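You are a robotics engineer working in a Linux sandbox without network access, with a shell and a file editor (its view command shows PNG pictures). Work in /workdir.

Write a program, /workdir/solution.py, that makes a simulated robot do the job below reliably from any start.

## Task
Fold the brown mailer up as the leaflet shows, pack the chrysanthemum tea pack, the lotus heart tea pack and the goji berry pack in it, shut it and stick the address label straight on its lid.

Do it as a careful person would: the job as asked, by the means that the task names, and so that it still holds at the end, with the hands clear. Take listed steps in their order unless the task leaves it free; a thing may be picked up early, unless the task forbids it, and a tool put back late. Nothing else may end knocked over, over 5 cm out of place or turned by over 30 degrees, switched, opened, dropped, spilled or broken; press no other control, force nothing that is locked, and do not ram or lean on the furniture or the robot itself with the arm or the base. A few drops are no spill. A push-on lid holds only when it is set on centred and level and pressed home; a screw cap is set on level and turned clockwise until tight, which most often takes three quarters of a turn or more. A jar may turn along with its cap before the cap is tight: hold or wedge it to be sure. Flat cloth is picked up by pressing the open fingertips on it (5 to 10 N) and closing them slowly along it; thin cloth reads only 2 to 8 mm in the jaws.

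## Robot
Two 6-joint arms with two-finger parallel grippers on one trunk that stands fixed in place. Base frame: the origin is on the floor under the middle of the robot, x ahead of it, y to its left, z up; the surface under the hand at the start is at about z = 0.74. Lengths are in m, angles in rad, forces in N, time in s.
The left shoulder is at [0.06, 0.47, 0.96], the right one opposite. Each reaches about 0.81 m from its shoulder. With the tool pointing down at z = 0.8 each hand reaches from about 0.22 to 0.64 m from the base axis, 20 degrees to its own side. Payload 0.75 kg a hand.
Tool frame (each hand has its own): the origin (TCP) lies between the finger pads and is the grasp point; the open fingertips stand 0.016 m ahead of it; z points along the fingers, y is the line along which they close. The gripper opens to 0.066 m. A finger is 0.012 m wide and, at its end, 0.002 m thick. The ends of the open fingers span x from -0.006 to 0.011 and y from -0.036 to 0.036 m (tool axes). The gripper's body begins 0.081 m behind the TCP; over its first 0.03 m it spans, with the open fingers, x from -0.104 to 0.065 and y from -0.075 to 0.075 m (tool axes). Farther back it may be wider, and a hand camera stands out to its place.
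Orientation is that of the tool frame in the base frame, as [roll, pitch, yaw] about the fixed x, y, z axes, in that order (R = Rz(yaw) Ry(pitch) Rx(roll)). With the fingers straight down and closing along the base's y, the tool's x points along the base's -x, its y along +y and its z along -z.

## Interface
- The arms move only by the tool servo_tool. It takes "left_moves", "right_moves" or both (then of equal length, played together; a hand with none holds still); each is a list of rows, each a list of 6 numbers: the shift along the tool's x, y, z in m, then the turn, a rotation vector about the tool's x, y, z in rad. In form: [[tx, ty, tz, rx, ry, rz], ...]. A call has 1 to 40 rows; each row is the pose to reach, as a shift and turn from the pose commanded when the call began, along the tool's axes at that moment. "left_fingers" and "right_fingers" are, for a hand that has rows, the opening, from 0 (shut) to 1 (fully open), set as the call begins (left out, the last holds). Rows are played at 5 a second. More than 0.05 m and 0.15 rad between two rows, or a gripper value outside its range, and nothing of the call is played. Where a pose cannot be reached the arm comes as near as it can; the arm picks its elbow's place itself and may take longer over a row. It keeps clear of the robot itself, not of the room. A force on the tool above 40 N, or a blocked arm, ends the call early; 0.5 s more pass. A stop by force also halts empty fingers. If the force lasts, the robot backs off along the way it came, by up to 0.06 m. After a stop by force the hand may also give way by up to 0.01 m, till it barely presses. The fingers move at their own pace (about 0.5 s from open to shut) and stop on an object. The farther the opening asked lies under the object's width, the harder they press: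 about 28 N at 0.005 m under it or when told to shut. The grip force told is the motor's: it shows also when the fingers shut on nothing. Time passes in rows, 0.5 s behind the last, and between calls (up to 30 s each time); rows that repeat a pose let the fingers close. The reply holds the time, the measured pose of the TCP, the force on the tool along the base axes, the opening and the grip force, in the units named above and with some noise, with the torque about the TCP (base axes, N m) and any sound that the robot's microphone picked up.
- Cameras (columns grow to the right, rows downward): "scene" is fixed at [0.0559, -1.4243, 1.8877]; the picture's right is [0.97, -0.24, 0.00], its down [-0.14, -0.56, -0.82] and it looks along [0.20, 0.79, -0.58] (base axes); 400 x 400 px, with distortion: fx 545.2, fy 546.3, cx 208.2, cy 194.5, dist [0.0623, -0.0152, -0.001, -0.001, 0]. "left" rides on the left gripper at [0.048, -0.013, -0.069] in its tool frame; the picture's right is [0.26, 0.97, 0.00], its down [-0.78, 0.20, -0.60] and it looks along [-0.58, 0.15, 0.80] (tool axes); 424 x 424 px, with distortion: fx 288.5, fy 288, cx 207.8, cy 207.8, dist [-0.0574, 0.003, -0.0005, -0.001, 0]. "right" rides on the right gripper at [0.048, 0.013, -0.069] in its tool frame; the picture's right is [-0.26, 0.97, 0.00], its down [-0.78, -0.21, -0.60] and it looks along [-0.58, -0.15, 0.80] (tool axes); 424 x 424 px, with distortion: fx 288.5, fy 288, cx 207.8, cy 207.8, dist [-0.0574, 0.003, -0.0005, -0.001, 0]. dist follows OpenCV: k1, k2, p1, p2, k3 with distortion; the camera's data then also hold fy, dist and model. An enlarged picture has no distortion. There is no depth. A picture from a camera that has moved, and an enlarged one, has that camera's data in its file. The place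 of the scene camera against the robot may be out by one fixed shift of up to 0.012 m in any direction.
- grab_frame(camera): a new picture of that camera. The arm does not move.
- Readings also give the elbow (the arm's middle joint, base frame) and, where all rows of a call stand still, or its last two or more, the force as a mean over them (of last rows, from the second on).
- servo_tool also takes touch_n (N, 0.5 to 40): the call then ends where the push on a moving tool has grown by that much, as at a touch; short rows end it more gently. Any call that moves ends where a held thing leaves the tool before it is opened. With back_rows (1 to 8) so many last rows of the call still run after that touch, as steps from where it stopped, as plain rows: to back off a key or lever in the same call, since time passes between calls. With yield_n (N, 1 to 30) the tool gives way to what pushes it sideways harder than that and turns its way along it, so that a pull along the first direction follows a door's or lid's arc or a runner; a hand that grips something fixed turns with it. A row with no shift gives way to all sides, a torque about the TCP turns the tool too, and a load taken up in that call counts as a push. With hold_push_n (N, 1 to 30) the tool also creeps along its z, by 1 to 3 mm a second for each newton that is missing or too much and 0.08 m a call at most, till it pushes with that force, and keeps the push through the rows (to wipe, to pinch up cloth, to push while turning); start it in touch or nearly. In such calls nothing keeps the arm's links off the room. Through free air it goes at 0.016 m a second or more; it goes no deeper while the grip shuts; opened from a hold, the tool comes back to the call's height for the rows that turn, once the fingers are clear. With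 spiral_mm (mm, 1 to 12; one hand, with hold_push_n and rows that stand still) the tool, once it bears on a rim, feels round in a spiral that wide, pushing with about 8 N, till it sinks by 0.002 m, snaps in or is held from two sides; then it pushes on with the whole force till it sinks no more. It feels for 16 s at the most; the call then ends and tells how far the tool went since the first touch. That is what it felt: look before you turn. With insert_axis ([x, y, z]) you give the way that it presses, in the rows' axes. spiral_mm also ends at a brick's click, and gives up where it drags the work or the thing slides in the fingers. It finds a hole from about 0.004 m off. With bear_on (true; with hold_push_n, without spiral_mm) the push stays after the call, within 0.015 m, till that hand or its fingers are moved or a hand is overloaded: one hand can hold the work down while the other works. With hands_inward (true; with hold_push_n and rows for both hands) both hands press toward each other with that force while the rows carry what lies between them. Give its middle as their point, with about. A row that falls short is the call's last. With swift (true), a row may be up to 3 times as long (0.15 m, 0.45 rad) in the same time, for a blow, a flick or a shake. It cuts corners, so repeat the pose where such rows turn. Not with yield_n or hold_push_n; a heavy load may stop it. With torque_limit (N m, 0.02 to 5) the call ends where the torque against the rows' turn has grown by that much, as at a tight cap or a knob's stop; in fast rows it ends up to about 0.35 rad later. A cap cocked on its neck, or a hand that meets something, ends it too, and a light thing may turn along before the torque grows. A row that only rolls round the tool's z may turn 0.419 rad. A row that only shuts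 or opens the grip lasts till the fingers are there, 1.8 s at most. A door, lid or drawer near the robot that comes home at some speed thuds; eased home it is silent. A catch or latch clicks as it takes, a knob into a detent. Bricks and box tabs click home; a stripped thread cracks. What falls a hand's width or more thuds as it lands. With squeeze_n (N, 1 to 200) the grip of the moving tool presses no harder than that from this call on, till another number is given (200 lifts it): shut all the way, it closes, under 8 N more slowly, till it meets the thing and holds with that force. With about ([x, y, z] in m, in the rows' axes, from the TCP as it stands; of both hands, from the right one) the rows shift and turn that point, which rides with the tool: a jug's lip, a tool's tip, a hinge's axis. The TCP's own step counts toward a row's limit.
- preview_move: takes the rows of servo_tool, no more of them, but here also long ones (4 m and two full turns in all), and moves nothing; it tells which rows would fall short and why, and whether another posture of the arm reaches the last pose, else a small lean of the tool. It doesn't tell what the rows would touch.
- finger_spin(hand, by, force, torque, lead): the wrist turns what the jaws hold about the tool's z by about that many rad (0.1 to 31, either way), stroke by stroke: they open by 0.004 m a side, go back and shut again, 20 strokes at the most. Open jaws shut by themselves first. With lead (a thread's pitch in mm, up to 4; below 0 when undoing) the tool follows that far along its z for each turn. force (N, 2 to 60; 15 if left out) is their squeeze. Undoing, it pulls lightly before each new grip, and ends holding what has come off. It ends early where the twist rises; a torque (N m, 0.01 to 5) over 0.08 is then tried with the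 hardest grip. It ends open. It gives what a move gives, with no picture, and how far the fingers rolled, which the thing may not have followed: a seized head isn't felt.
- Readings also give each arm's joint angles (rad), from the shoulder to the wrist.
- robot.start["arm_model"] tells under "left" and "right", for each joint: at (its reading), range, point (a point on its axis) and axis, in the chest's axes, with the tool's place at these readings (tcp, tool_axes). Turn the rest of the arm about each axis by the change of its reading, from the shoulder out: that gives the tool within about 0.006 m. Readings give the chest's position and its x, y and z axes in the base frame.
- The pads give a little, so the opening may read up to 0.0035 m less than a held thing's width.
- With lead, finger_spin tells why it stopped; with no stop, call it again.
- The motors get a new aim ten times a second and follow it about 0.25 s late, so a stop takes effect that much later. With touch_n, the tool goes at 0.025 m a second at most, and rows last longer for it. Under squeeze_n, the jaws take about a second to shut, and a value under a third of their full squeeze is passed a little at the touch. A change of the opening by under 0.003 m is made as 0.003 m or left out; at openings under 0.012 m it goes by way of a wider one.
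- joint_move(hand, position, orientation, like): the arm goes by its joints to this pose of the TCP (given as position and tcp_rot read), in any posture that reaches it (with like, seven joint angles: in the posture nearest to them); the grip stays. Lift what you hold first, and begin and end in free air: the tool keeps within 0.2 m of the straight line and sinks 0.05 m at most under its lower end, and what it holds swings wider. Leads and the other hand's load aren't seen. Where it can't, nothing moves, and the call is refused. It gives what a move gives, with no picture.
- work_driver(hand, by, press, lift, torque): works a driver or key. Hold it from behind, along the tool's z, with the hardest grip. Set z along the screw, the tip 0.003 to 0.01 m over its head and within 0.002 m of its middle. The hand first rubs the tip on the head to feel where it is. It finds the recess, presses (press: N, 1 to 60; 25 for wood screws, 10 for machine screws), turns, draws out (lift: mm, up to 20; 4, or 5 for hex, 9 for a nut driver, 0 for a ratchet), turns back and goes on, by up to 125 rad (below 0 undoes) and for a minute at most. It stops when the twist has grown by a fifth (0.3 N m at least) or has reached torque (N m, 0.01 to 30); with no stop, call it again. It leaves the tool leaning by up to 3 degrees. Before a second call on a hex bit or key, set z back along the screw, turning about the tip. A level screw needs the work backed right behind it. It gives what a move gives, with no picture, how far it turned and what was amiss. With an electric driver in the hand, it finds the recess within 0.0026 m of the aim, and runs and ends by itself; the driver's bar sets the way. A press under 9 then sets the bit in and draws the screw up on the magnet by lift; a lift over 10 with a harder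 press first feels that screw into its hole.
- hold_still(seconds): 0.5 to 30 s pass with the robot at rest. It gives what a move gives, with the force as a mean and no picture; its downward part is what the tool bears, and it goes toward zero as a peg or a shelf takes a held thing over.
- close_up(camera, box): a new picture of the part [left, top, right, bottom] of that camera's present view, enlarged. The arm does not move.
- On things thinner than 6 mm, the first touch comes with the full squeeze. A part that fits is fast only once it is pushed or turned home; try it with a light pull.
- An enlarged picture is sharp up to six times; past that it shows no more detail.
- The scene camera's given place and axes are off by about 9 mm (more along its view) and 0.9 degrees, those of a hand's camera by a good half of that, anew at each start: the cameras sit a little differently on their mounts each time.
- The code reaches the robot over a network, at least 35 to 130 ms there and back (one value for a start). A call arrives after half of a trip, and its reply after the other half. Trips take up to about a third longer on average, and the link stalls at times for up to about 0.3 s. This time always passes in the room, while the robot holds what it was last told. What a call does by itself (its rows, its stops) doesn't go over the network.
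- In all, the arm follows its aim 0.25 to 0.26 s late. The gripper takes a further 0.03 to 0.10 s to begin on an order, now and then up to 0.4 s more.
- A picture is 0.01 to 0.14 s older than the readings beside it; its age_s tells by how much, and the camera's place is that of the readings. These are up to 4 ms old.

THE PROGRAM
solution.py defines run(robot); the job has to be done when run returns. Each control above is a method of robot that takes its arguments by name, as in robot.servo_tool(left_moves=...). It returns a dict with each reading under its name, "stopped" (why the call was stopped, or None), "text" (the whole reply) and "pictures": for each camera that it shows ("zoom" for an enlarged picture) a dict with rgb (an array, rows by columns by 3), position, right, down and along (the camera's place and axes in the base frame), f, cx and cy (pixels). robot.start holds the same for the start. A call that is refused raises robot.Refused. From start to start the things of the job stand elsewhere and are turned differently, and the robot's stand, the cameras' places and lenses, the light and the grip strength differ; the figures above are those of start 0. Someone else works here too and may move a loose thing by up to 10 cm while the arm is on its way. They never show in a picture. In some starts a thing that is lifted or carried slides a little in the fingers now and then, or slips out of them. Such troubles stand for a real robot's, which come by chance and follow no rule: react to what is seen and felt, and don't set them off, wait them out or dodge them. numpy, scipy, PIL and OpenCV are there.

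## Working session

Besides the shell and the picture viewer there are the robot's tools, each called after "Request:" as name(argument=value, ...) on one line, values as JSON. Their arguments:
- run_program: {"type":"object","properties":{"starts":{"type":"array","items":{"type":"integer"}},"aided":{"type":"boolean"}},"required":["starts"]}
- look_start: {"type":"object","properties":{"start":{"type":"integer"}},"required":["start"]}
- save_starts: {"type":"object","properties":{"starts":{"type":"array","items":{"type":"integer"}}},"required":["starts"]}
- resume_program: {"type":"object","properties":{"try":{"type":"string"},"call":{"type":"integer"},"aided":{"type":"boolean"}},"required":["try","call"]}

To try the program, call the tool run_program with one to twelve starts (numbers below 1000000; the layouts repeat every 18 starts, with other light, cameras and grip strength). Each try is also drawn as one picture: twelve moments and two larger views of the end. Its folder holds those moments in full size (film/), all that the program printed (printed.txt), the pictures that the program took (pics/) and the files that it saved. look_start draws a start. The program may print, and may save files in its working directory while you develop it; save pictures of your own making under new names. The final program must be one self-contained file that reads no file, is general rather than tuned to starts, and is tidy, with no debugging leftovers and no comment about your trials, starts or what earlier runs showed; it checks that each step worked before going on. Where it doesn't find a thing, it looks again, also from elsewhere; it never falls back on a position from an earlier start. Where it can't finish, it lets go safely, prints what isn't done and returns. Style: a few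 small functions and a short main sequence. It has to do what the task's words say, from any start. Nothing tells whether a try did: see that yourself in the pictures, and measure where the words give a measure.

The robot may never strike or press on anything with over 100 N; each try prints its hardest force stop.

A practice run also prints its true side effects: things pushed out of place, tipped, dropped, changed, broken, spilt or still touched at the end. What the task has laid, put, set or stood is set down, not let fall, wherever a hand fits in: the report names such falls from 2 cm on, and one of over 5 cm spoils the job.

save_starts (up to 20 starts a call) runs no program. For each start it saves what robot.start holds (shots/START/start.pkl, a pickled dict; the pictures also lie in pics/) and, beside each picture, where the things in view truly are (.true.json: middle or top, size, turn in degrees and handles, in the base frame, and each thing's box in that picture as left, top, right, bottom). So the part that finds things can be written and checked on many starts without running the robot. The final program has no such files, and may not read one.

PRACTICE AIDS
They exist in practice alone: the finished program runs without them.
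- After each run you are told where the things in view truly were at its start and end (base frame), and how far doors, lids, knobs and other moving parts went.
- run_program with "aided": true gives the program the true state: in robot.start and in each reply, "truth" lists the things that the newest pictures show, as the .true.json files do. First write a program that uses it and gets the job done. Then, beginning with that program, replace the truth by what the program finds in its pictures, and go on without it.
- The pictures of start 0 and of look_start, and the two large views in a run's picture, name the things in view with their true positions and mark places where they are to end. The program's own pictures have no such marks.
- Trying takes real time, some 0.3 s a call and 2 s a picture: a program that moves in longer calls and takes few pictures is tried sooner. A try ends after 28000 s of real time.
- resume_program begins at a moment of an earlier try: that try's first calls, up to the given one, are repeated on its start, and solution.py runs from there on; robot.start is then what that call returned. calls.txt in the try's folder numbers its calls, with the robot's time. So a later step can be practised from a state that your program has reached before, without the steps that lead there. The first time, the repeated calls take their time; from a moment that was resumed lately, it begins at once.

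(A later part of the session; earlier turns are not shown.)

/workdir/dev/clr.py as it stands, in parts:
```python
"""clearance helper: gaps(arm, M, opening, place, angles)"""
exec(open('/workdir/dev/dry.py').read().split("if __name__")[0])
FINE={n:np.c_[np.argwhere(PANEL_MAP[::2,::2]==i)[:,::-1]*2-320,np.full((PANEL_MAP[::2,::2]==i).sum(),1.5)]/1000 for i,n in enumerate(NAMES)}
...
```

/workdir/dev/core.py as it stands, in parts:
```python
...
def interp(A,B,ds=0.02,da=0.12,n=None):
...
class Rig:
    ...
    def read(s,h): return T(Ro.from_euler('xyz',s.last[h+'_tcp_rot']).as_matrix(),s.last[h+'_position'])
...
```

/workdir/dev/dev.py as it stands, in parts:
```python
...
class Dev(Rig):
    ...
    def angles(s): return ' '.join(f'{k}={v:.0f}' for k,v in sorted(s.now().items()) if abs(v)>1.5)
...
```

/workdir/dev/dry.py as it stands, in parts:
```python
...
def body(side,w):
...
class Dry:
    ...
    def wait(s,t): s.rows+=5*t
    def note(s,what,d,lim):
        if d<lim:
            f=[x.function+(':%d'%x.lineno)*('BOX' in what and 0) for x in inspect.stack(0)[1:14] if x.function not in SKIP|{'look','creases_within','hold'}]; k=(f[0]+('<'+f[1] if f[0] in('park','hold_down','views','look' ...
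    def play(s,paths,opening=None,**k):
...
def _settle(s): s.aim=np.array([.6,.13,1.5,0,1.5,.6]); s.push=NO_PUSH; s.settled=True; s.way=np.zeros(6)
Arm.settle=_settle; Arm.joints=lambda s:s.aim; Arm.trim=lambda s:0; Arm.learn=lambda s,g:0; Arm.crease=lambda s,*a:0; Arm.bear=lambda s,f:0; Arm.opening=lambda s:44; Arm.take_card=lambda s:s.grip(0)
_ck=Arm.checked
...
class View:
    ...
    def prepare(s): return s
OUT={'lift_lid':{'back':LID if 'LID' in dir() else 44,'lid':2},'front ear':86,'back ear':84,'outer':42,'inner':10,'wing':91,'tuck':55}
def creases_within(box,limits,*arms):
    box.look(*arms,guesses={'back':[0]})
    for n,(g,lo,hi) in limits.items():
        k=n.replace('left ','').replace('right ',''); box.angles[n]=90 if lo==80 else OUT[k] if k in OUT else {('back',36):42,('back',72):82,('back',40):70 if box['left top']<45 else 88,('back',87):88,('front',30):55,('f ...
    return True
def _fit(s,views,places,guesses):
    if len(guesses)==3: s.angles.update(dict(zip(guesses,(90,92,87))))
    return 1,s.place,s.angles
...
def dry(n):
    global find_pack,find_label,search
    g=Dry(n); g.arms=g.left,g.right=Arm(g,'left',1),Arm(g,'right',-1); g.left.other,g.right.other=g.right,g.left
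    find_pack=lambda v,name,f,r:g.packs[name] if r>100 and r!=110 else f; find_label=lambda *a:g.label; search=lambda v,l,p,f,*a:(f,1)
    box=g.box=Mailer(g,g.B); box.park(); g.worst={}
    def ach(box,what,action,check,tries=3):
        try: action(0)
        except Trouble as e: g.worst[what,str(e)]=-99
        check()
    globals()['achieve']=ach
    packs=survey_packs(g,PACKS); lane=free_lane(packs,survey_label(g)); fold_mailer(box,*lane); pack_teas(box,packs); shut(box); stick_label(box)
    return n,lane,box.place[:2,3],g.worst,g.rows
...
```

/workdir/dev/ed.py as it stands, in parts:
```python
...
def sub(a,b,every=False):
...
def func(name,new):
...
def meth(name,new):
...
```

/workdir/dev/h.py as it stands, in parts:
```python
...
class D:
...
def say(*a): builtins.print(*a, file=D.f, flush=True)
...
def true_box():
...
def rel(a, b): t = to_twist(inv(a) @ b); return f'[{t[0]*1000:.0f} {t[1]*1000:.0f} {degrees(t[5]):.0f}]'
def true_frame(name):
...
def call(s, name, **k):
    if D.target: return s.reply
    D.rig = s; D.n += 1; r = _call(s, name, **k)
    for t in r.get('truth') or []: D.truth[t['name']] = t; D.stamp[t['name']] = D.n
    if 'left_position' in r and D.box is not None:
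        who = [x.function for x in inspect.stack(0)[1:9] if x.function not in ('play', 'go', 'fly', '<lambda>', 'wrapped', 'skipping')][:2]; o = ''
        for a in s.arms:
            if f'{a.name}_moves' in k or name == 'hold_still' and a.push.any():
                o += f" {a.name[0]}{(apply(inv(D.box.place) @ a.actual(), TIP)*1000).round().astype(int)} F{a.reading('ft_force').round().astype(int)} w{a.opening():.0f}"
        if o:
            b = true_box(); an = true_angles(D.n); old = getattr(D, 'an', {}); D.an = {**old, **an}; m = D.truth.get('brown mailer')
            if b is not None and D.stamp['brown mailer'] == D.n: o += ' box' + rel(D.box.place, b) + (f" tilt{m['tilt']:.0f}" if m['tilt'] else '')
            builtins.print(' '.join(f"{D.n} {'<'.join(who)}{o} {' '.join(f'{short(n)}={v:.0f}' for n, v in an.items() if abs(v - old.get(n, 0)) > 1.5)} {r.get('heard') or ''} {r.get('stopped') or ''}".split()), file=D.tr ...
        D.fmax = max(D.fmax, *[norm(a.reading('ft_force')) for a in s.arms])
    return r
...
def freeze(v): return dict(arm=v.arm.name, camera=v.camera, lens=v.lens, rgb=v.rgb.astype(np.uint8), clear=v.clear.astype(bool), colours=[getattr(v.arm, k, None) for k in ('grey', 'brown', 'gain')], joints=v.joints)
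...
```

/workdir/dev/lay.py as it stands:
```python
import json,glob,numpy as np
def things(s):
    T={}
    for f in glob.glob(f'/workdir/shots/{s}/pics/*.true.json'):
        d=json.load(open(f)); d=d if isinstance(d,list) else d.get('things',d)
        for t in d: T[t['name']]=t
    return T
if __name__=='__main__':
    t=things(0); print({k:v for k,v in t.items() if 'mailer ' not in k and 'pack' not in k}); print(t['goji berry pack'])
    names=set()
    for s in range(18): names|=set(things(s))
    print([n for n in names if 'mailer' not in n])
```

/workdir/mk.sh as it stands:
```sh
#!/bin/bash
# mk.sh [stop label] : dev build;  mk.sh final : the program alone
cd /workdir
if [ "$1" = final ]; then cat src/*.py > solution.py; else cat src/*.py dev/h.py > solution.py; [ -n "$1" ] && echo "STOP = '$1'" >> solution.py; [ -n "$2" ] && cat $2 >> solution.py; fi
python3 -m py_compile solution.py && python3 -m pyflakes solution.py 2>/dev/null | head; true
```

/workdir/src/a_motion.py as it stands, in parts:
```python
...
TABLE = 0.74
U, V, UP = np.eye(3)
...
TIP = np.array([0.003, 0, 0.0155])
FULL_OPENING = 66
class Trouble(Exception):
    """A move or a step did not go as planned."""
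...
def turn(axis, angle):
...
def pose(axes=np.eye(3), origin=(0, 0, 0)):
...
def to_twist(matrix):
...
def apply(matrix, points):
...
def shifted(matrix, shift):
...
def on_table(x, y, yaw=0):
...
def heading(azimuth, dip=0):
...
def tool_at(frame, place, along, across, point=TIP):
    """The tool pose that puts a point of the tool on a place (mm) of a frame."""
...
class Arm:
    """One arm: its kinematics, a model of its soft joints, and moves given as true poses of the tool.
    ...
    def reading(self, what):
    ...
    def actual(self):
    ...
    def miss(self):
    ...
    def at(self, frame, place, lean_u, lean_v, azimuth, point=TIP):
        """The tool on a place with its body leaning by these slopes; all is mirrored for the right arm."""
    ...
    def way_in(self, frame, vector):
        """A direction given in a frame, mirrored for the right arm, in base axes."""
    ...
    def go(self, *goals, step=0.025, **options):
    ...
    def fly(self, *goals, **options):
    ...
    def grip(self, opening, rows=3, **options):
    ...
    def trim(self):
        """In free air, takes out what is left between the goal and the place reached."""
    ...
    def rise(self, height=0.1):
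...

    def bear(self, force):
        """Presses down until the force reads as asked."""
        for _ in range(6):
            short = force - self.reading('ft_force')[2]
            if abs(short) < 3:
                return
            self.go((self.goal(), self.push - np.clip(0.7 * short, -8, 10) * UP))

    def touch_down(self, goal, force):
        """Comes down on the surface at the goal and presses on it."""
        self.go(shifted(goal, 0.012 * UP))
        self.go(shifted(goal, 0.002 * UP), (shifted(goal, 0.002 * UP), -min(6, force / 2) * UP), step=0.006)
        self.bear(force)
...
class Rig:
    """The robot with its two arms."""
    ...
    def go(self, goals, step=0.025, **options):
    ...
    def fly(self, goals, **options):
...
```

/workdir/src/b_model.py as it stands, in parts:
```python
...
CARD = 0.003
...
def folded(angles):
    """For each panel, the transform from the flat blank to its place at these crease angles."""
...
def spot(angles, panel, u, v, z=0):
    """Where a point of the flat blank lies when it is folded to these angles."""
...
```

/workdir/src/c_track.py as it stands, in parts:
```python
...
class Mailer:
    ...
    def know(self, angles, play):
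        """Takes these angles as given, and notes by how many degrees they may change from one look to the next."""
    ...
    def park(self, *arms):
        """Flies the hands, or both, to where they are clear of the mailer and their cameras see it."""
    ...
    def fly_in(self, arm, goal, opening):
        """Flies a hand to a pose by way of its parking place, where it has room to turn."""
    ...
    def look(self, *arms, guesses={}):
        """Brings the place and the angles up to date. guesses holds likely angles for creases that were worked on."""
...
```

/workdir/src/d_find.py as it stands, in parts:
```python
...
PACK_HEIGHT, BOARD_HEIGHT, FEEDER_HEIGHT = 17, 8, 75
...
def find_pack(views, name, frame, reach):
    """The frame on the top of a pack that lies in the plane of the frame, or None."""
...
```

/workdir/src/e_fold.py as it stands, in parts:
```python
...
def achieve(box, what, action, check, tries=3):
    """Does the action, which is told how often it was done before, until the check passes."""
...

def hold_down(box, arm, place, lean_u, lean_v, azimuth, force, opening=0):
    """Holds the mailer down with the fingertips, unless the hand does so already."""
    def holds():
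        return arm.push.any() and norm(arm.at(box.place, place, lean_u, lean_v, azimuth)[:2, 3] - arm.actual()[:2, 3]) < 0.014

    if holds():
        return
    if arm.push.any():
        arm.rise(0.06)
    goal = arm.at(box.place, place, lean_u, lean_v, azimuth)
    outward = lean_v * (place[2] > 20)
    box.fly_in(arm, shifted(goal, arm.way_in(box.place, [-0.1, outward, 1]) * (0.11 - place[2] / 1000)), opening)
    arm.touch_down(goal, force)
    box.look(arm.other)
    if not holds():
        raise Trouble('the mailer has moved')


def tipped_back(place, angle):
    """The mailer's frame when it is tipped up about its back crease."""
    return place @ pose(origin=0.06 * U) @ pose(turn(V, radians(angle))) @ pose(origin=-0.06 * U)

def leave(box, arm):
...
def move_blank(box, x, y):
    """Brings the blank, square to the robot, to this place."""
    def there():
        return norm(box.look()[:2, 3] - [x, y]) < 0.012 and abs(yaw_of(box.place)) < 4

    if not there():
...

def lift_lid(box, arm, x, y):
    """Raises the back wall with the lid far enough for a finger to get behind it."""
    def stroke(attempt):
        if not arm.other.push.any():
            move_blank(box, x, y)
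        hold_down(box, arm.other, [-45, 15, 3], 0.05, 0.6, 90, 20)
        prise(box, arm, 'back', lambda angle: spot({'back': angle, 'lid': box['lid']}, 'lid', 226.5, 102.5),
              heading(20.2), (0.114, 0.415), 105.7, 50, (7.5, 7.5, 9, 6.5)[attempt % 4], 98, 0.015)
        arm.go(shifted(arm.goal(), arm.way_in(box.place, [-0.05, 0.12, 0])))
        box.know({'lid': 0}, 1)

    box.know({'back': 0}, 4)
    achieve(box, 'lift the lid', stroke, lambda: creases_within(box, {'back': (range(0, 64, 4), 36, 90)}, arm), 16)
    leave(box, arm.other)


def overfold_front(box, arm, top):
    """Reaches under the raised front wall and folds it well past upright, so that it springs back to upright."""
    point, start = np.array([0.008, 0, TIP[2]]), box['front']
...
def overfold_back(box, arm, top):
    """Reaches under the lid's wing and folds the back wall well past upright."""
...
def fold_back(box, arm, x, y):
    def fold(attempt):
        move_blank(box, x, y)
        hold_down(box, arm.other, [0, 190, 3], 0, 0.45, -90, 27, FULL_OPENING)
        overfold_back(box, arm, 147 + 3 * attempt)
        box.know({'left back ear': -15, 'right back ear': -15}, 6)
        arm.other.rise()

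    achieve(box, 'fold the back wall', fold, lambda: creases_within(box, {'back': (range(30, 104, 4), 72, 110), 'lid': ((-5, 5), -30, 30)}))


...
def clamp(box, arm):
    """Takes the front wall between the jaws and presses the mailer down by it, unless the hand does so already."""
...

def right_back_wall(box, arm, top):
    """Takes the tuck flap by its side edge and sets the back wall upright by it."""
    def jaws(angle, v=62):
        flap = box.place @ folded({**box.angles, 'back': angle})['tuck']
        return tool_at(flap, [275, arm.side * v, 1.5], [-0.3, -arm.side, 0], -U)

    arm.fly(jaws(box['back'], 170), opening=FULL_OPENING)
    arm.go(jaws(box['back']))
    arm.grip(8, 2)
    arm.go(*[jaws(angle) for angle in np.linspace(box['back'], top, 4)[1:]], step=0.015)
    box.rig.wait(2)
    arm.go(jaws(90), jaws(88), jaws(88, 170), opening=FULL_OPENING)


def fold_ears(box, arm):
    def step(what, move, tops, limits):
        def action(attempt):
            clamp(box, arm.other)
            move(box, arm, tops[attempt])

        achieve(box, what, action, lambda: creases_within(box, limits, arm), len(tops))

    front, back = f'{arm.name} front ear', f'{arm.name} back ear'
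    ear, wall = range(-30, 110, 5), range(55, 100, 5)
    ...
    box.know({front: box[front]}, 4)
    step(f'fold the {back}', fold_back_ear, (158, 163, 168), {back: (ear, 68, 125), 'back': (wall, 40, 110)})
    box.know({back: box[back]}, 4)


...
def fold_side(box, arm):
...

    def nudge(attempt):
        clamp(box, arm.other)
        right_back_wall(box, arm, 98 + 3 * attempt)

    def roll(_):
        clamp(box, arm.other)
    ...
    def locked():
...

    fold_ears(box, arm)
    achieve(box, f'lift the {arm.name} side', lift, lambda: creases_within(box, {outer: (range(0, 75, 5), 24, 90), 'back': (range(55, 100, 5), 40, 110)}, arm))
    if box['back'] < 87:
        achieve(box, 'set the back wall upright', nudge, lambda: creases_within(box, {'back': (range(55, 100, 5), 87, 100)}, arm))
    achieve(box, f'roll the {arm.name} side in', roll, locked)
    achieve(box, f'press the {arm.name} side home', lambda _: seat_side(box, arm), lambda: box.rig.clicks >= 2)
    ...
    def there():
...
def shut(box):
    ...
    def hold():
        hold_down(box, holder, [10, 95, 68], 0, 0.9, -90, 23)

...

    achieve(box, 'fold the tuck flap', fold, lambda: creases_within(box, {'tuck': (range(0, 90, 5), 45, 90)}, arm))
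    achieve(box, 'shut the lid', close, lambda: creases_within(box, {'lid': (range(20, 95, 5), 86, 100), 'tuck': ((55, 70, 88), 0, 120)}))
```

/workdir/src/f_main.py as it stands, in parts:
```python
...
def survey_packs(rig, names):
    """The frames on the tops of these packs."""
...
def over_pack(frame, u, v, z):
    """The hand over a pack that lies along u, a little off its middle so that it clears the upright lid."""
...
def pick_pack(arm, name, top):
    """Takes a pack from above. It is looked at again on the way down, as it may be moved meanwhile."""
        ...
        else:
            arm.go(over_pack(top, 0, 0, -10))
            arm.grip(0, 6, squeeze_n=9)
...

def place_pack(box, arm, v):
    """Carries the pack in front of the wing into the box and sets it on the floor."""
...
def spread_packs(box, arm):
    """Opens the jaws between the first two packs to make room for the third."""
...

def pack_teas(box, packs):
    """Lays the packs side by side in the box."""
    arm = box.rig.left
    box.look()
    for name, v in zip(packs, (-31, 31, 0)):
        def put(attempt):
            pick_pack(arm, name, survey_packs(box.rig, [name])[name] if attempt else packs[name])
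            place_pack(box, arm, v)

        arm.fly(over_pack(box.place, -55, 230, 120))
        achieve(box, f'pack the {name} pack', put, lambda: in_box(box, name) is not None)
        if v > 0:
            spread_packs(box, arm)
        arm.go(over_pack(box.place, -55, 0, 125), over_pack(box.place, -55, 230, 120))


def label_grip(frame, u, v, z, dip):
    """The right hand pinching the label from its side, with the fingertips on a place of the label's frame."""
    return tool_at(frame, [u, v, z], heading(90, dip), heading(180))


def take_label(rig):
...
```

```bash
cd /workdir && cat dev/x1.py; for s in 1 11 15; do echo == $s; cut -c1-170 runs/068_start$s/exp.txt | head -14; done
```

```text
def trial(box, arm, force=7.5, step=0.015, drift=0, down=2, slow=False, inbias=0, top=11.):
    edge = lambda angle: spot({'back': angle}, 'lid', 226.5, 102.5); out = heading(20.2); lean = (0.114, 0.415); azimuth = 105.7; opening = 50
    along = np.cross(UP, out); point = np.array([0.008, opening / 2000, TIP[2]]); rim = edge(0)
    finger = lambda place: arm.at(box.place, place, *lean, azimuth, point)
    load = lambda angle: arm.way_in(box.place @ pose(turn(crease_line('back')[1], radians(angle))), 2 * UP - force * out)
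    where = lambda: apply(inv(box.place) @ arm.actual(), point * [1, arm.side, 1]) * 1000 * [1, arm.side, 1]
    inward = arm.way_in(box.place, -out)
    arm.go(finger(rim + 10 * out + 30 * UP), finger(rim + 7 * out + 8 * UP)); arm.trim()
    arm.go(finger(rim + 5 * out), (finger(rim + 5 * out), -down * UP), (finger(rim), -down * UP), (finger(rim), force * inward - down * UP), step=0.003)
    p0 = where() - rim
    goal = lambda a: (finger(edge(a) + along * drift * a / 12 - out * inbias * a / 12), load(a))
    if slow: arm.go(*[goal(a) for a in (0.3, 0.6, 1, 1.5, 2.2, 3)], *[goal(a) for a in np.linspace(3, top, 3)[1:]], step=step)
    else: arm.go(goal(top), step=step)
    p1 = where() - edge(top); T = true_angles(D.n); b = true_box()
    r = f"{T.get('back', -9):.0f}+{T.get('lid', -9):.0f}({p0 @ out:.0f},{p0 @ along:.0f},{p0[2]:.0f}>{p1 @ out:.0f},{p1 @ along:.0f},{p1[2]:.0f})"
    arm.go(finger(edge(top) + 8 * UP), finger(edge(top) + 12 * out + 8 * UP))
    return r.replace('-0', '0'), T.get('back', 0)
_prise = prise
def prise(box, arm, *a):
    if not hasattr(D, 'tried'):
        D.tried = 1
        arm.fly(arm.at(box.place, [230, 190, 100], 0.114, 0.415, 105.7), opening=50)
        V_ = dict(base={}, slow=dict(slow=True), allslow=dict(slow=True, step=0.004), dp=dict(drift=6), dm=dict(drift=-6), f10=dict(force=10.5), f5=dict(force=5), down=dict(down=6), inb=dict(inbias=5))
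        R = {k: [] for k in V_}
        for _ in range(2):
            for k, v in V_.items(): R[k].append(trial(box, arm, **v)[0])
            box.look(arm); arm.fly(arm.at(box.place, [230, 190, 100], 0.114, 0.415, 105.7), opening=50)
        open('exp.txt', 'w').write('\n'.join(k + ' ' + ' '.join(v) for k, v in R.items()) + '\n')
        box.look(arm, guesses={'back': range(0, 30, 4)})
    return _prise(box, arm, *a)
== 1
base 0+0(1,1,-2>-16,-7,-6) 0+0(0,1,-2>-18,-6,-3)
slow 0+0(1,0,-1>-15,-9,-1) 0+0(0,0,-1>-18,-7,-2)
allslow 8+6(1,0,-1>0,0,-1) 7+6(0,2,-2>0,2,-1)
dp 8+7(0,2,-2>-2,5,2) 8+7(0,1,-2>-2,4,3)
dm 0+0(-1,2,-2>-17,-11,-1) 0+0(-1,0,-2>-17,-11,-3)
f10 0+0(-1,0,-2>-23,-8,-4) 0+0(-2,1,-2>-24,-8,-4)
f5 0+0(-1,0,-2>-11,-4,-2) 0+0(-1,1,-2>-12,-3,-2)
down 0+0(-1,1,-2>-17,-6,-4) 0+0(-1,1,-2>-16,-6,-2)
inb 0+0(-1,1,-1>-20,-6,-3) 0+0(-1,1,-2>-20,-7,-3)
== 11
base 6+5(1,0,0>0,1,-3) 7+6(1,0,1>0,1,2)
slow 6+5(0,0,0>-1,2,-6) 0+0(1,-1,1>-13,-7,-3)
allslow 0+0(-2,0,0>-14,-5,-4) 0+0(1,-1,1>-13,-7,-3)
dp 0+0(-1,0,1>-13,-1,-5) 0+0(1,-1,1>-14,-2,-4)
dm 0+0(-2,0,1>-14,-11,-5) 7+5(0,0,1>-1,-3,-2)
f10 0+0(-2,-2,1>-20,-8,-5) 6+6(-2,-1,1>-3,1,-3)
f5 0+0(1,0,0>-9,-5,-3) 7+5(-3,-2,0>-3,-1,-1)
down 0+0(0,1,0>-14,-6,-6) 0+0(-1,0,1>-14,-6,-6)
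inb 0+0(-2,0,0>-18,-7,-3) 0+0(-4,-4,1>-20,-7,-4)
== 15
base 7+6(0,2,0>-1,3,-2) 7+6(-1,-1,0>-1,0,-1)
slow 7+6(-1,0,0>-1,1,0) 7+5(-1,1,0>-1,2,-3)
allslow 7+6(-1,0,0>-1,1,-1) 7+6(-1,-1,0>-2,1,-2)
dp 0+0(-1,0,0>-15,0,-6) 0+0(-3,0,0>-15,1,-5)
dm 7+5(-1,-1,0>-2,-4,-3) 0+0(-3,-2,0>-15,-10,-5)
f10 6+5(-3,-1,1>-4,0,-4) 0+0(-3,-2,0>-22,-8,-6)
f5 7+5(-4,-3,0>-4,-2,-2) 0+0(1,0,0>-10,-3,-2)
down 6+5(-5,-2,0>-5,1,-5) 0+0(1,1,0>-15,-5,-4)
inb 0+0(-6,-3,0>-21,-6,-3) 0+0(-3,1,0>-20,-4,-4)
```

```bash
cd /workdir && cat > dev/x2.py <<'E'
def run(robot):
    rig = Rig(robot); arm = rig.right; T = on_table(0.30, 0.0); D.box = None
    arm.fly(arm.at(T, [-59, 40, 110], 0, 0.45, -90), opening=0)
    for x in (0.32, 0.305, 0.29):
        T = on_table(x, 0)
        arm.go(arm.at(T, [-59, 40, 70], 0, 0.45, -90))
        for place, lu, lv, az in (([-59, 40], 0, 0.45, -90), ([-45, 15], 0.05, 0.6, 90), ([-45, 15], 0.15, 0.6, 90)):
            arm.fly(arm.at(T, place + [110], lu, lv, az))
            rows = [to_twist(inv(arm.command) @ arm.at(T, place + [z], lu, lv, az)).tolist() for z in range(60, -25, -10)]
            say(x, place, lu, robot.preview_move(right_moves=rows)['text'][:260])
    T = on_table(0.28, 0)
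    arm.fly(arm.at(T, [-59, 40, 110], 0, 0.45, -90))
    rows = [to_twist(inv(arm.command) @ arm.at(T, [-59, 40, z], 0, 0.45, -90)).tolist() for z in (90, 70, 50, 30, 25, 60)]
    r = robot.servo_tool(right_moves=rows); say(r['text'][:700], r['stopped'])
    r = robot.servo_tool(right_moves=[[0] * 6]); say(r['text'][:400], r['right_position'])
    r = robot.servo_tool(right_moves=[[0, 0, -0.04, 0, 0, 0]]); say(r['text'][:300], r['right_position'])
E
./mk.sh "" dev/x2.py
```

```text
(no output)
```

Request:
run_program(starts=[5], aided=true)

```text
start 5: the program ran to its end; ended at 50 s after 28 calls; force stops 0; side effects: none; picture: runs/069_start5/film.png
truly, at the start (base frame, m): brown mailer middle [0.277, -0.013, 0.741], turned -90.0 degrees; chrysanthemum tea pack middle [0.399, 0.431, 0.756], turned -136.0 degrees; brown mailer inside top [0.281, -0.013, 0.743], turned -90.0 degrees; lotus heart tea pack middle [0.457, 0.364, 0.756], turned -143.0 degrees; goji berry pack middle [0.514, 0.297, 0.756], turned -137.0 degrees; address label middle [0.308, -0.415, 0.815], turned -121.0 degrees; brown mailer back wall middle [0.369, -0.012, 0.741], turned to -0.0 degrees (shut 90.0, open 0.0); brown mailer front wall middle [0.186, -0.013, 0.741], turned to 0.0 degrees (shut 90.0, open 0.0); brown mailer right outer wall middle [0.278, -0.144, 0.741], turned to 0.0 degrees (shut 90.0, open 0.0); tea board middle [0.457, 0.364, 0.744], turned -139.0 degrees; brown mailer left outer wall middle [0.277, 0.118, 0.741], turned to 0.0 degrees (shut 90.0, open 0.0); brown mailer right back ear middle [0.368, -0.133, 0.741], turned to 0.0 degrees (shut 90.0, open 0.0); brown mailer left back ear middle [0.367, 0.109, 0.741], turned to 0.0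 degrees (shut 90.0, open 0.0); brown mailer right front ear middle [0.188, -0.134, 0.741], turned to -0.0 degrees (shut 90.0, open 0.0); brown mailer left front ear middle [0.187, 0.108, 0.741], turned to -0.0 degrees (shut 90.0, open 0.0); brown mailer right wall top middle [0.278, -0.179, 0.741], turned to -0.0 degrees (shut 90.0, open 0.0)
truly, at the end (base frame, m): brown mailer middle [0.277, -0.013, 0.741], turned -90.0 degrees; chrysanthemum tea pack middle [0.399, 0.431, 0.756], turned -136.0 degrees; brown mailer inside top [0.281, -0.013, 0.743], turned -90.0 degrees; lotus heart tea pack middle [0.457, 0.364, 0.756], turned -143.0 degrees; goji berry pack middle [0.514, 0.297, 0.756], turned -137.0 degrees; address label middle [0.308, -0.415, 0.815], turned -121.0 degrees; brown mailer front wall middle [0.186, -0.013, 0.741], turned to 0.0 degrees (shut 90.0, open 0.0); brown mailer right front ear middle [0.188, -0.134, 0.741], turned to -0.0 degrees (shut 90.0, open 0.0); brown mailer right outer wall middle [0.278, -0.144, 0.741], turned to 0.0 degrees (shut 90.0, open 0.0); brown mailer right wall top middle [0.278, -0.179, 0.741], turned to -0.0 degrees (shut 90.0, open 0.0); brown mailer back wall middle [0.369, -0.012, 0.741], turned to -0.0 degrees (shut 90.0, open 0.0); brown mailer right inner wall middle [0.278, -0.215, 0.741], turned to -0.0 degrees (shut 90.0, open 0.0); brown mailer right back ear middle [0.368, -0.133, 0.741], turned to 0.0 degrees (shut 90.0, open 0.0); brown mailer left outer wall middle [0.277, 0.118, 0.741], turned to 0.0 degrees (shut 90.0, open 0.0); brown mailer left back ear middle [0.367, 0.109, 0.741], turned to 0.0 degrees (shut 90.0, open 0.0); brown mailer lid middle [0.459, -0.012, 0.741], turned to -0.0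 degrees (shut 90.0, open 0.0)
truly, parts that move: brown mailer back wall turns from 90 (shut) to 0 (open) degrees: -0 at the start, -0 to -0 on the way, -0 at the end; brown mailer front wall turns from 90 (shut) to 0 (open) degrees: 0 at the start, 0 to 0 on the way, 0 at the end; brown mailer right outer wall turns from 90 (shut) to 0 (open) degrees: 0 at the start, 0 to 0 on the way, 0 at the end; brown mailer left outer wall turns from 90 (shut) to 0 (open) degrees: 0 at the start, 0 to 0 on the way, 0 at the end; brown mailer right back ear turns from 90 (shut) to 0 (open) degrees: 0 at the start, 0 to 0 on the way, 0 at the end; brown mailer left back ear turns from 90 (shut) to 0 (open) degrees: 0 at the start, 0 to 0 on the way, 0 at the end; brown mailer right front ear turns from 90 (shut) to 0 (open) degrees: -0 at the start, -0 to -0 on the way, -0 at the end; brown mailer left front ear turns from 90 (shut) to 0 (open) degrees: -0 at the start, -0 to -0 on the way, -0 at the end
```

```bash
cd /workdir && cat runs/069_start5/log.txt
```

```text
0.32 [-59, 40] 0 every row is in reach
0.32 [-45, 15] 0.05 every row is in reach
0.32 [-45, 15] 0.15 every row is in reach
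0.305 [-59, 40] 0 right hand would fall short: row 5, 6, 7, 8, 9 (row 5: the arm would meet the robot's body; short by 0.005 m and 0.0 rad; no clear posture reaches the last pose from here; it does with the tool turned by [0.0, 0.244, 0.105] rad about the base axes)
0.305 [-45, 15] 0.05 every row is in reach
0.305 [-45, 15] 0.15 every row is in reach
0.29 [-59, 40] 0 right hand would fall short: row 5, 6, 7, 8, 9 (row 5: the arm would meet the robot's body; short by 0.005 m and 0.0 rad; no clear posture reaches the last pose from here; it does with the tool turned by [0.0, 0.471, 0.209] rad about the base axes)
0.29 [-45, 15] 0.05 right hand would fall short: row 5, 6, 7, 8, 9 (row 5: the arm would meet the robot's body; short by 0.005 m and 0.0 rad; no clear posture reaches the last pose from here; it does with the tool turned by [-0.175, 0.157, 0.105] rad about the base axes)
0.29 [-45, 15] 0.15 every row is in reach
clock: 48.1
left_position: [0.4366, 0.3656, 1.0367]
left_tcp_rot: [3.135, -0.026, 3.14]
left_ft_force: [0.1, -0.1, 0.7]
left_moment: [-0.02, -0.04, -0.02]
left_width: 0.0661
left_gripper_force: 0.0
left_joint angles: [0.271, 0.126, 0.0, 1.491, 0.002, 1.553, 0.269]
left_elbow: [0.1529, 0.4441, 1.2502]
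right_position: [0.2181, -0.0556, 0.7936]
right_tcp_rot: [-3.128, -0.386, 1.559]
right_ft_force: [0.5, 0.1, -2.9]
right_moment: [0.1, -0.06, -0.03]
right_width: 0.0
right_gripper_force: 26.1
right_joint angles: [1.129, 0.435, 0.0, 2.0, 0.456, 0.394, 2.314]
right_elbow: [0.1369, -0.3069, 1.2069]
right joints allow a turn about the tool's z of: [0.698, -5.411]
chest position: [0.0, 0.0001, 0.9599] None
clock: 48.9
left_position: [0.4366, 0.3656, 1.0367]
left_tcp_rot: [3.135, -0.026, 3.14]
left_ft_force: [-0.2, 0.5, 0.7]
left_mean force: [-0.91, 0.0, 0.01]
left_moment: [0.02, 0.04, -0.02]
left_width: 0.0661
left_gripper_force: 0.0
left_joint angles: [0.271, 0.126, 0.0, 1.491, 0.002, 1.553, 0.269]
left_elbow: [0.1529, 0.4441, 1.2502]
right_position: [0.2181, -0.0558, 0.7953]
right_tcp_rot: [-3.129 [0.2181, -0.0558, 0.7953]
clock: 49.9
left_position: [0.4366, 0.3656, 1.0367]
left_tcp_rot: [3.135, -0.026, 3.14]
left_ft_force: [0.4, 0.5, 0.0]
left_moment: [0.04, -0.01, 0.01]
left_width: 0.0661
left_gripper_force: 0.0
left_joint angles: [0.271, 0.126, 0.0, 1.491, 0.002, 1.553, 0.269]
left_elbow: [0.1529, 0.4441, 1.2502]
r [0.2187, -0.0664, 0.8342]
```

```bash
cd /workdir && cd dev && cat > /tmp/e1.py <<'E'
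from ed import *
meth('bear', '''
    def bear(self, force):
        """Presses down until the force reads as asked, or as hard as the arm will so near the robot's body."""
        for _ in range(6):
            short, goal, push = force - self.reading('ft_force')[2], self.goal(), self.push
            if abs(short) < 3:
                return
            try:
                self.go((goal, push - np.clip(0.7 * short, -8, 10) * UP))
            except Trouble:
                return self.go((goal, push))
''')
func('hold_down', '''
def hold_down(box, arm, place, lean_u, lean_v, azimuth, force, opening=0):
    """Holds the mailer down with the fingertips, on a flat panel or on a wall's top, unless the hand does so already."""
    on_wall = place[2] > 20

    def holds():
        tip = apply(inv(box.place) @ arm.actual(), TIP) * [1000, 1000 * arm.side, 1000]
        return arm.push.any() and (abs(tip - place) < [14, 5 if on_wall else 14, 8]).all()

    for _ in range(3):
        if holds():
            return
        if arm.push.any():
            arm.rise(0.06)
        goal = arm.at(box.place, place, lean_u, lean_v, azimuth)
        box.fly_in(arm, shifted(goal, arm.way_in(box.place, [-0.1, lean_v * on_wall, 1]) * (0.11 - place[2] / 1000)), opening)
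        arm.touch_down(goal, force)
        box.look(arm.other)
    if not holds():
        raise Trouble('the mailer could not be held down')
''')
func('prise', '''
def on_wing_edge(box, arm, angle, shift):
    """The outer fingertip at the cut edge of the lid's wing, with the back wall raised by this angle."""
    edge = spot({'back': angle, 'lid': box['lid']}, 'lid', 226.5, 102.5)
    return arm.at(box.place, edge + shift, 0.114, 0.415, 110.7, np.array([0.008, 0.025, TIP[2]]))


def prise(box, arm, drift):
    """One stroke that lifts the lid: the finger presses on the wing's edge and goes up along its arc.

    It drifts along the edge by so many mm as it starts. Tells whether it kept its hold at the outset; if it slips off
    later, the bend that is left lets it go deeper on the next stroke.
    """
    start, out = max(0, box['back']), heading(20.2)
    inward, along = arm.way_in(box.place, -out), np.cross(UP, out)
    sink = -min(12, 167 * radians(start)) * ([0.114, 0.415, 1] + 0.1 * out)

    def finger(angle, shift=0):
        return on_wing_edge(box, arm, angle, sink + shift + drift * along * np.clip((angle - start) / 12, 0, 1))

    def lifting(angle):
        force = np.interp(angle, [30, 60, 80], [7.5, 3.7, 1.5])
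        return finger(angle), arm.way_in(box.place @ pose(turn(V, -radians(angle))), 2 * UP - force * out)

    arm.go(finger(start, 9 * out + 40 * UP - sink), finger(start, 7 * out + 8 * UP))
    arm.trim()
    for again in (False, True):
        arm.go(finger(start, 5 * out), (finger(start, 5 * out), -2 * UP), (finger(start), -2 * UP),
               (finger(start), 7.5 * inward - 2 * UP), step=0.003)
        short = 1000 * arm.miss() @ inward
        if abs(short) < 1 or again:
            break
        sink = sink + np.clip(short, -4, 4) * out
    arm.go(*[lifting(start + more) for more in (0.3, 0.6, 1, 1.5, 2.2, 3, 7, 11, 15)], step=0.006)
    if arm.miss() @ inward < -0.007:
        return False
    arm.go(*[lifting(angle) for angle in np.linspace(start + 15, 98, 11)[1:]], step=0.012)
    box.rig.wait(2)
    arm.go(finger(70), finger(70, 20 * UP - sink), finger(0, 8 * out + 175 * UP))
    return True
''')
func('lift_lid', '''
def lift_lid(box, arm, x, y):
    """Raises the back wall with the lid far enough for a finger to get behind it."""
    def strokes(_):
        if not arm.other.push.any():
            move_blank(box, x, y)
        hold_down(box, arm.other, [-45, 15, 3], 0.08, 0.6, 90, 20)
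        arm.fly(on_wing_edge(box, arm, max(0, box['back']), [8, 90, 100]), opening=50)
        for drift in (0, 3, -2, 6):
            if prise(box, arm, drift):
                break
        arm.go(shifted(arm.goal(), arm.way_in(box.place, [-0.05, 0.12, max(0, TABLE + 0.15 - arm.goal()[2, 3])])))
        box.know({'lid': 0}, 1)

    box.know({'back': 0}, 4)
    achieve(box, 'lift the lid', strokes, lambda: creases_within(box, {'back': (range(0, 64, 4), 36, 90)}, arm), 12)
    leave(box, arm.other)
''')
sub("overfold_back(box, arm, 147 + 3 * attempt)", "overfold_back(box, arm, 153 + 4 * attempt)")
sub("{'back': (range(30, 104, 4), 72, 110), 'lid': ((-5, 5), -30, 30)}))", "{'back': (range(30, 104, 4), 87, 110), 'lid': ((-5, 5), -30, 30)}), 4)")
func('right_back_wall', '''
def set_back_wall(box, arm, low, high):
    """Takes the tuck flap by its side edge and tips the back wall by it, until it stays between these angles."""
    goal = (low + high) / 2

    def jaws(angle, v=62):
        flap = box.place @ folded({**box.angles, 'back': angle})['tuck']
        return tool_at(flap, [275, arm.side * v, 1.5], [-0.3, -arm.side, 0], -U)

    def tip(attempt):
        clamp(box, arm.other)
        start, beyond = box['back'], (5 + 3 * attempt) * np.sign(goal - box['back'])
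        arm.fly(jaws(start, 170), opening=FULL_OPENING)
        arm.go(jaws(start))
        arm.grip(8, 2)
        arm.go(*[jaws(angle) for angle in np.linspace(start, goal + beyond, 4)[1:]], step=0.015)
        box.rig.wait(2)
        arm.go(jaws(goal), jaws(goal), jaws(goal, 170), opening=FULL_OPENING)

    if not low <= box['back'] <= high:
        achieve(box, 'set the back wall', tip, lambda: creases_within(box, {'back': (range(55, 100, 5), low, high)}, arm))
''')
sub("""    step(f'fold the {back}', fold_back_ear,""", """    if box[f'{arm.other.name} outer'] < 45:
        set_back_wall(box, arm, 70, 86)
    step(f'fold the {back}', fold_back_ear,""")
sub("""    def nudge(attempt):
        clamp(box, arm.other)
        right_back_wall(box, arm, 98 + 3 * attempt)

""", "")
sub("""    if box['back'] < 87:
        achieve(box, 'set the back wall upright', nudge, lambda: creases_within(box, {'back': (range(55, 100, 5), 87, 100)}, arm))
""", """    set_back_wall(box, arm, 86, 93.5)
""")
sub("hold_down(box, holder, [10, 95, 68], 0, 0.9, -90, 23)", "hold_down(box, holder, [10, 93.5, 68], 0, 0.9, 180, 23)")
sub("""    achieve(box, 'fold the tuck flap', fold,""", """    box.look()
    achieve(box, 'fold the tuck flap', fold,""")
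sub("arm.go(over_pack(top, 0, 0, -10))", "arm.go(over_pack(top, 0, 0, -12))")
func('place_pack', '''
def place_pack(box, arm, v, floor):
    """Carries the pack in front of the wing into the box and sets it down at this height."""
    def hand(u, z, v=v):
        return over_pack(box.place, u, v, z)

    arm.fly(hand(-55, 105, 230))
    arm.go(hand(-55, 100), hand(0, 85), hand(4, floor + 30))
    arm.trim()
    arm.go(hand(4, floor + 5), step=0.008)
    arm.holding = False
    arm.grip(51, squeeze_n=200)
    arm.go(hand(4, 70), hand(-10, 115))
''')
func('in_box', '''
def packs_in_box(box, names):
    """Looks down into the box, and leaves it in front of the wing. Gives the v (mm) of each of these packs that lies there."""
    arm, views = box.rig.left, []
    arm.go(over_pack(box.place, -55, 1000 * apply(inv(box.place), arm.goal()[:3, 3])[1], 130), opening=FULL_OPENING, squeeze_n=200)
    for v in (-25, 25):
        arm.go(over_pack(box.place, -45, v, 130))
        box.rig.wait(0.5)
        views.append(View(arm))
    arm.go(over_pack(box.place, -55, 40, 125), over_pack(box.place, -55, 230, 120))
    tops = {name: find_pack(views, name, box.place @ pose(origin=(CARD + PACK_HEIGHT / 1000) * UP), 65) for name in names}
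    return {name: 1000 * (inv(box.place) @ top)[1, 3] for name, top in tops.items() if top is not None}
''')
func('pack_teas', '''
def pack_teas(box, packs):
    """Lays the packs side by side in the box; one whose place is taken goes on top."""
    arm, lying = box.rig.left, {}
    box.park()
    arm.fly(over_pack(box.place, -55, 230, 120))
    for name, v in zip(packs, (-31, 31, 0)):
        def put(attempt):
            box.look(arm.other)
            taken = any(abs(other - v) < 47 for other in lying.values())
            pick_pack(arm, name, survey_packs(box.rig, [name])[name] if attempt else packs[name])
            place_pack(box, arm, v, 3 + PACK_HEIGHT * taken)
            if v > 0 and not taken:
                spread_packs(box, arm)

        def packed():
            lying.update(packs_in_box(box, [*lying, name]))
            return name in lying

        achieve(box, f'pack the {name} pack', put, packed, 4)
''')
E
python3 /tmp/e1.py && cd .. && sed -i "s/('back',72):82/('back',72):82,('back',70):78,('back',86):89/" dev/dry.py && python3 - <<'E'
s=open('/workdir/dev/dry.py').read()
s=s.replace("Arm.take_card=","Arm.miss=lambda s:np.zeros(3); Arm.take_card=")
open('/workdir/dev/dry.py','w').write(s)
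E
./mk.sh && python3 dev/dry.py 2>&1 | tail -40 | cut -c1-150
```

```text
Traceback (most recent call last):
  File "/tmp/e1.py", line 1, in <module>
    from ed import *
ModuleNotFoundError: No module named 'ed'
bash: ./mk.sh: No such file or directory
```

```bash
cd /workdir && PYTHONPATH=dev python3 /tmp/e1.py && python3 - <<'E'
s=open('/workdir/dev/dry.py').read()
s=s.replace("Arm.take_card=","Arm.miss=lambda s:np.zeros(3); Arm.take_card=").replace("('back',72):82","('back',70):78,('back',86):89")
s=s.replace("def _fit(","""def hold_down(box, arm, place, lean_u, lean_v, azimuth, force, opening=0):
    goal = arm.at(box.place, place, lean_u, lean_v, azimuth)
    if arm.push.any() and norm(goal[:2,3]-arm.goal()[:2,3])<.014: return
    if arm.push.any(): arm.rise(0.06)
    box.fly_in(arm, shifted(goal, arm.way_in(box.place, [-0.1, lean_v * (place[2] > 20), 1]) * (0.11 - place[2] / 1000)), opening)
    arm.touch_down(goal, force); box.look(arm.other)
def _fit(""")
open('/workdir/dev/dry.py','w').write(s)
E
./mk.sh && python3 dev/dry.py 2>&1 | tail -40 | cut -c1-150
```

```text
0:[-112,0]-5 1:[-108,65]-15 2:[-112,30]-15 3:[-75,-25]-5 4:[-40,78]-5 5:[-121,40]-15 6:[64,148]68 7:[-48,113]-5 8:[-65,37]-5 9:[99,138]103 10:[63,108]
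lift_front hands ALL 14..14
park<ach l.BOX f- tuck 0.0 ALL 5..6
take_label r.feeder ALL 4..4
prise r.reach 1:10 4:10 8:10 17:10
push_lid l.reach 1:10 2:10 5:10
take_label r.platform 5:0
fold_front_ear r.platform 9:2 6:3
park<carry hands 6:8 10:8 15:9 9:11
fold_wing r.label 6:8 10:8
lay_label r.label 6:5
overfold_back r.reach 9:8
overfold_back r.joint1+ 9:5
fold_back_ear r.feeder 9:5
wrap_side r.reach 9:4
wrap_side r.joint1+ 9:6
seat_side r.reach 9:5
park<carry r.reach 9:9
lay_label r.feeder 10:2
fold_back_ear l.packs 13:5 12:6 14:7
```

```bash
cd /workdir && cat >> dev/h.py <<'E'
_pib = packs_in_box
def packs_in_box(box, names):
    r = _pib(box, names); b = true_box()
    if not D.target: say('  inbox', {k[:4]: round(v) for k, v in r.items()}, 'true', *[n[:4] + rel(b, true_frame(n)) + f'z{true_frame(n)[2, 3] * 1000 - 740:.0f}' for n in names if true_frame(n) is not None and b is not None])
    return r
_prise = prise
def prise(*a):
    r = _prise(*a)
    if not D.target: say('  prise', 'held' if r else 'slip')
    return r
_search = search
def search(views, layer, pattern, frame, reach, swing):
    r = _search(views, layer, pattern, frame, reach, swing)
    if pattern[1] is label_pattern:
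        pickle.dump(dict(views=[freeze(v) for v in views], frame=frame, result=r, truth=D.truth, fix=D.fix), open(f'label_{D.n:04d}.pkl', 'wb'))
        t = true_frame('address'); b = true_box(); say(f'  #{D.n} label c{r[1]:.2f} seen', rel(frame, r[0]), 'true', t is not None and rel(frame, t @ pose(turn(UP, np.pi / 2))) + f'z{t[2, 3] * 1000 - 740:.0f}')
    return r
E
python3 - <<'E'
s=open('/workdir/dev/h.py').read()
s=s.replace("    for t in r.get('truth') or []:","    if 'out of reach' in r.get('text', ''): say('  reach:', [l for l in r['text'].splitlines() if 'out of reach' in l][0][:230])\n    for t in r.get('truth') or []:")
open('/workdir/dev/h.py','w').write(s)
E
./mk.sh
```

```text
(no output)
```

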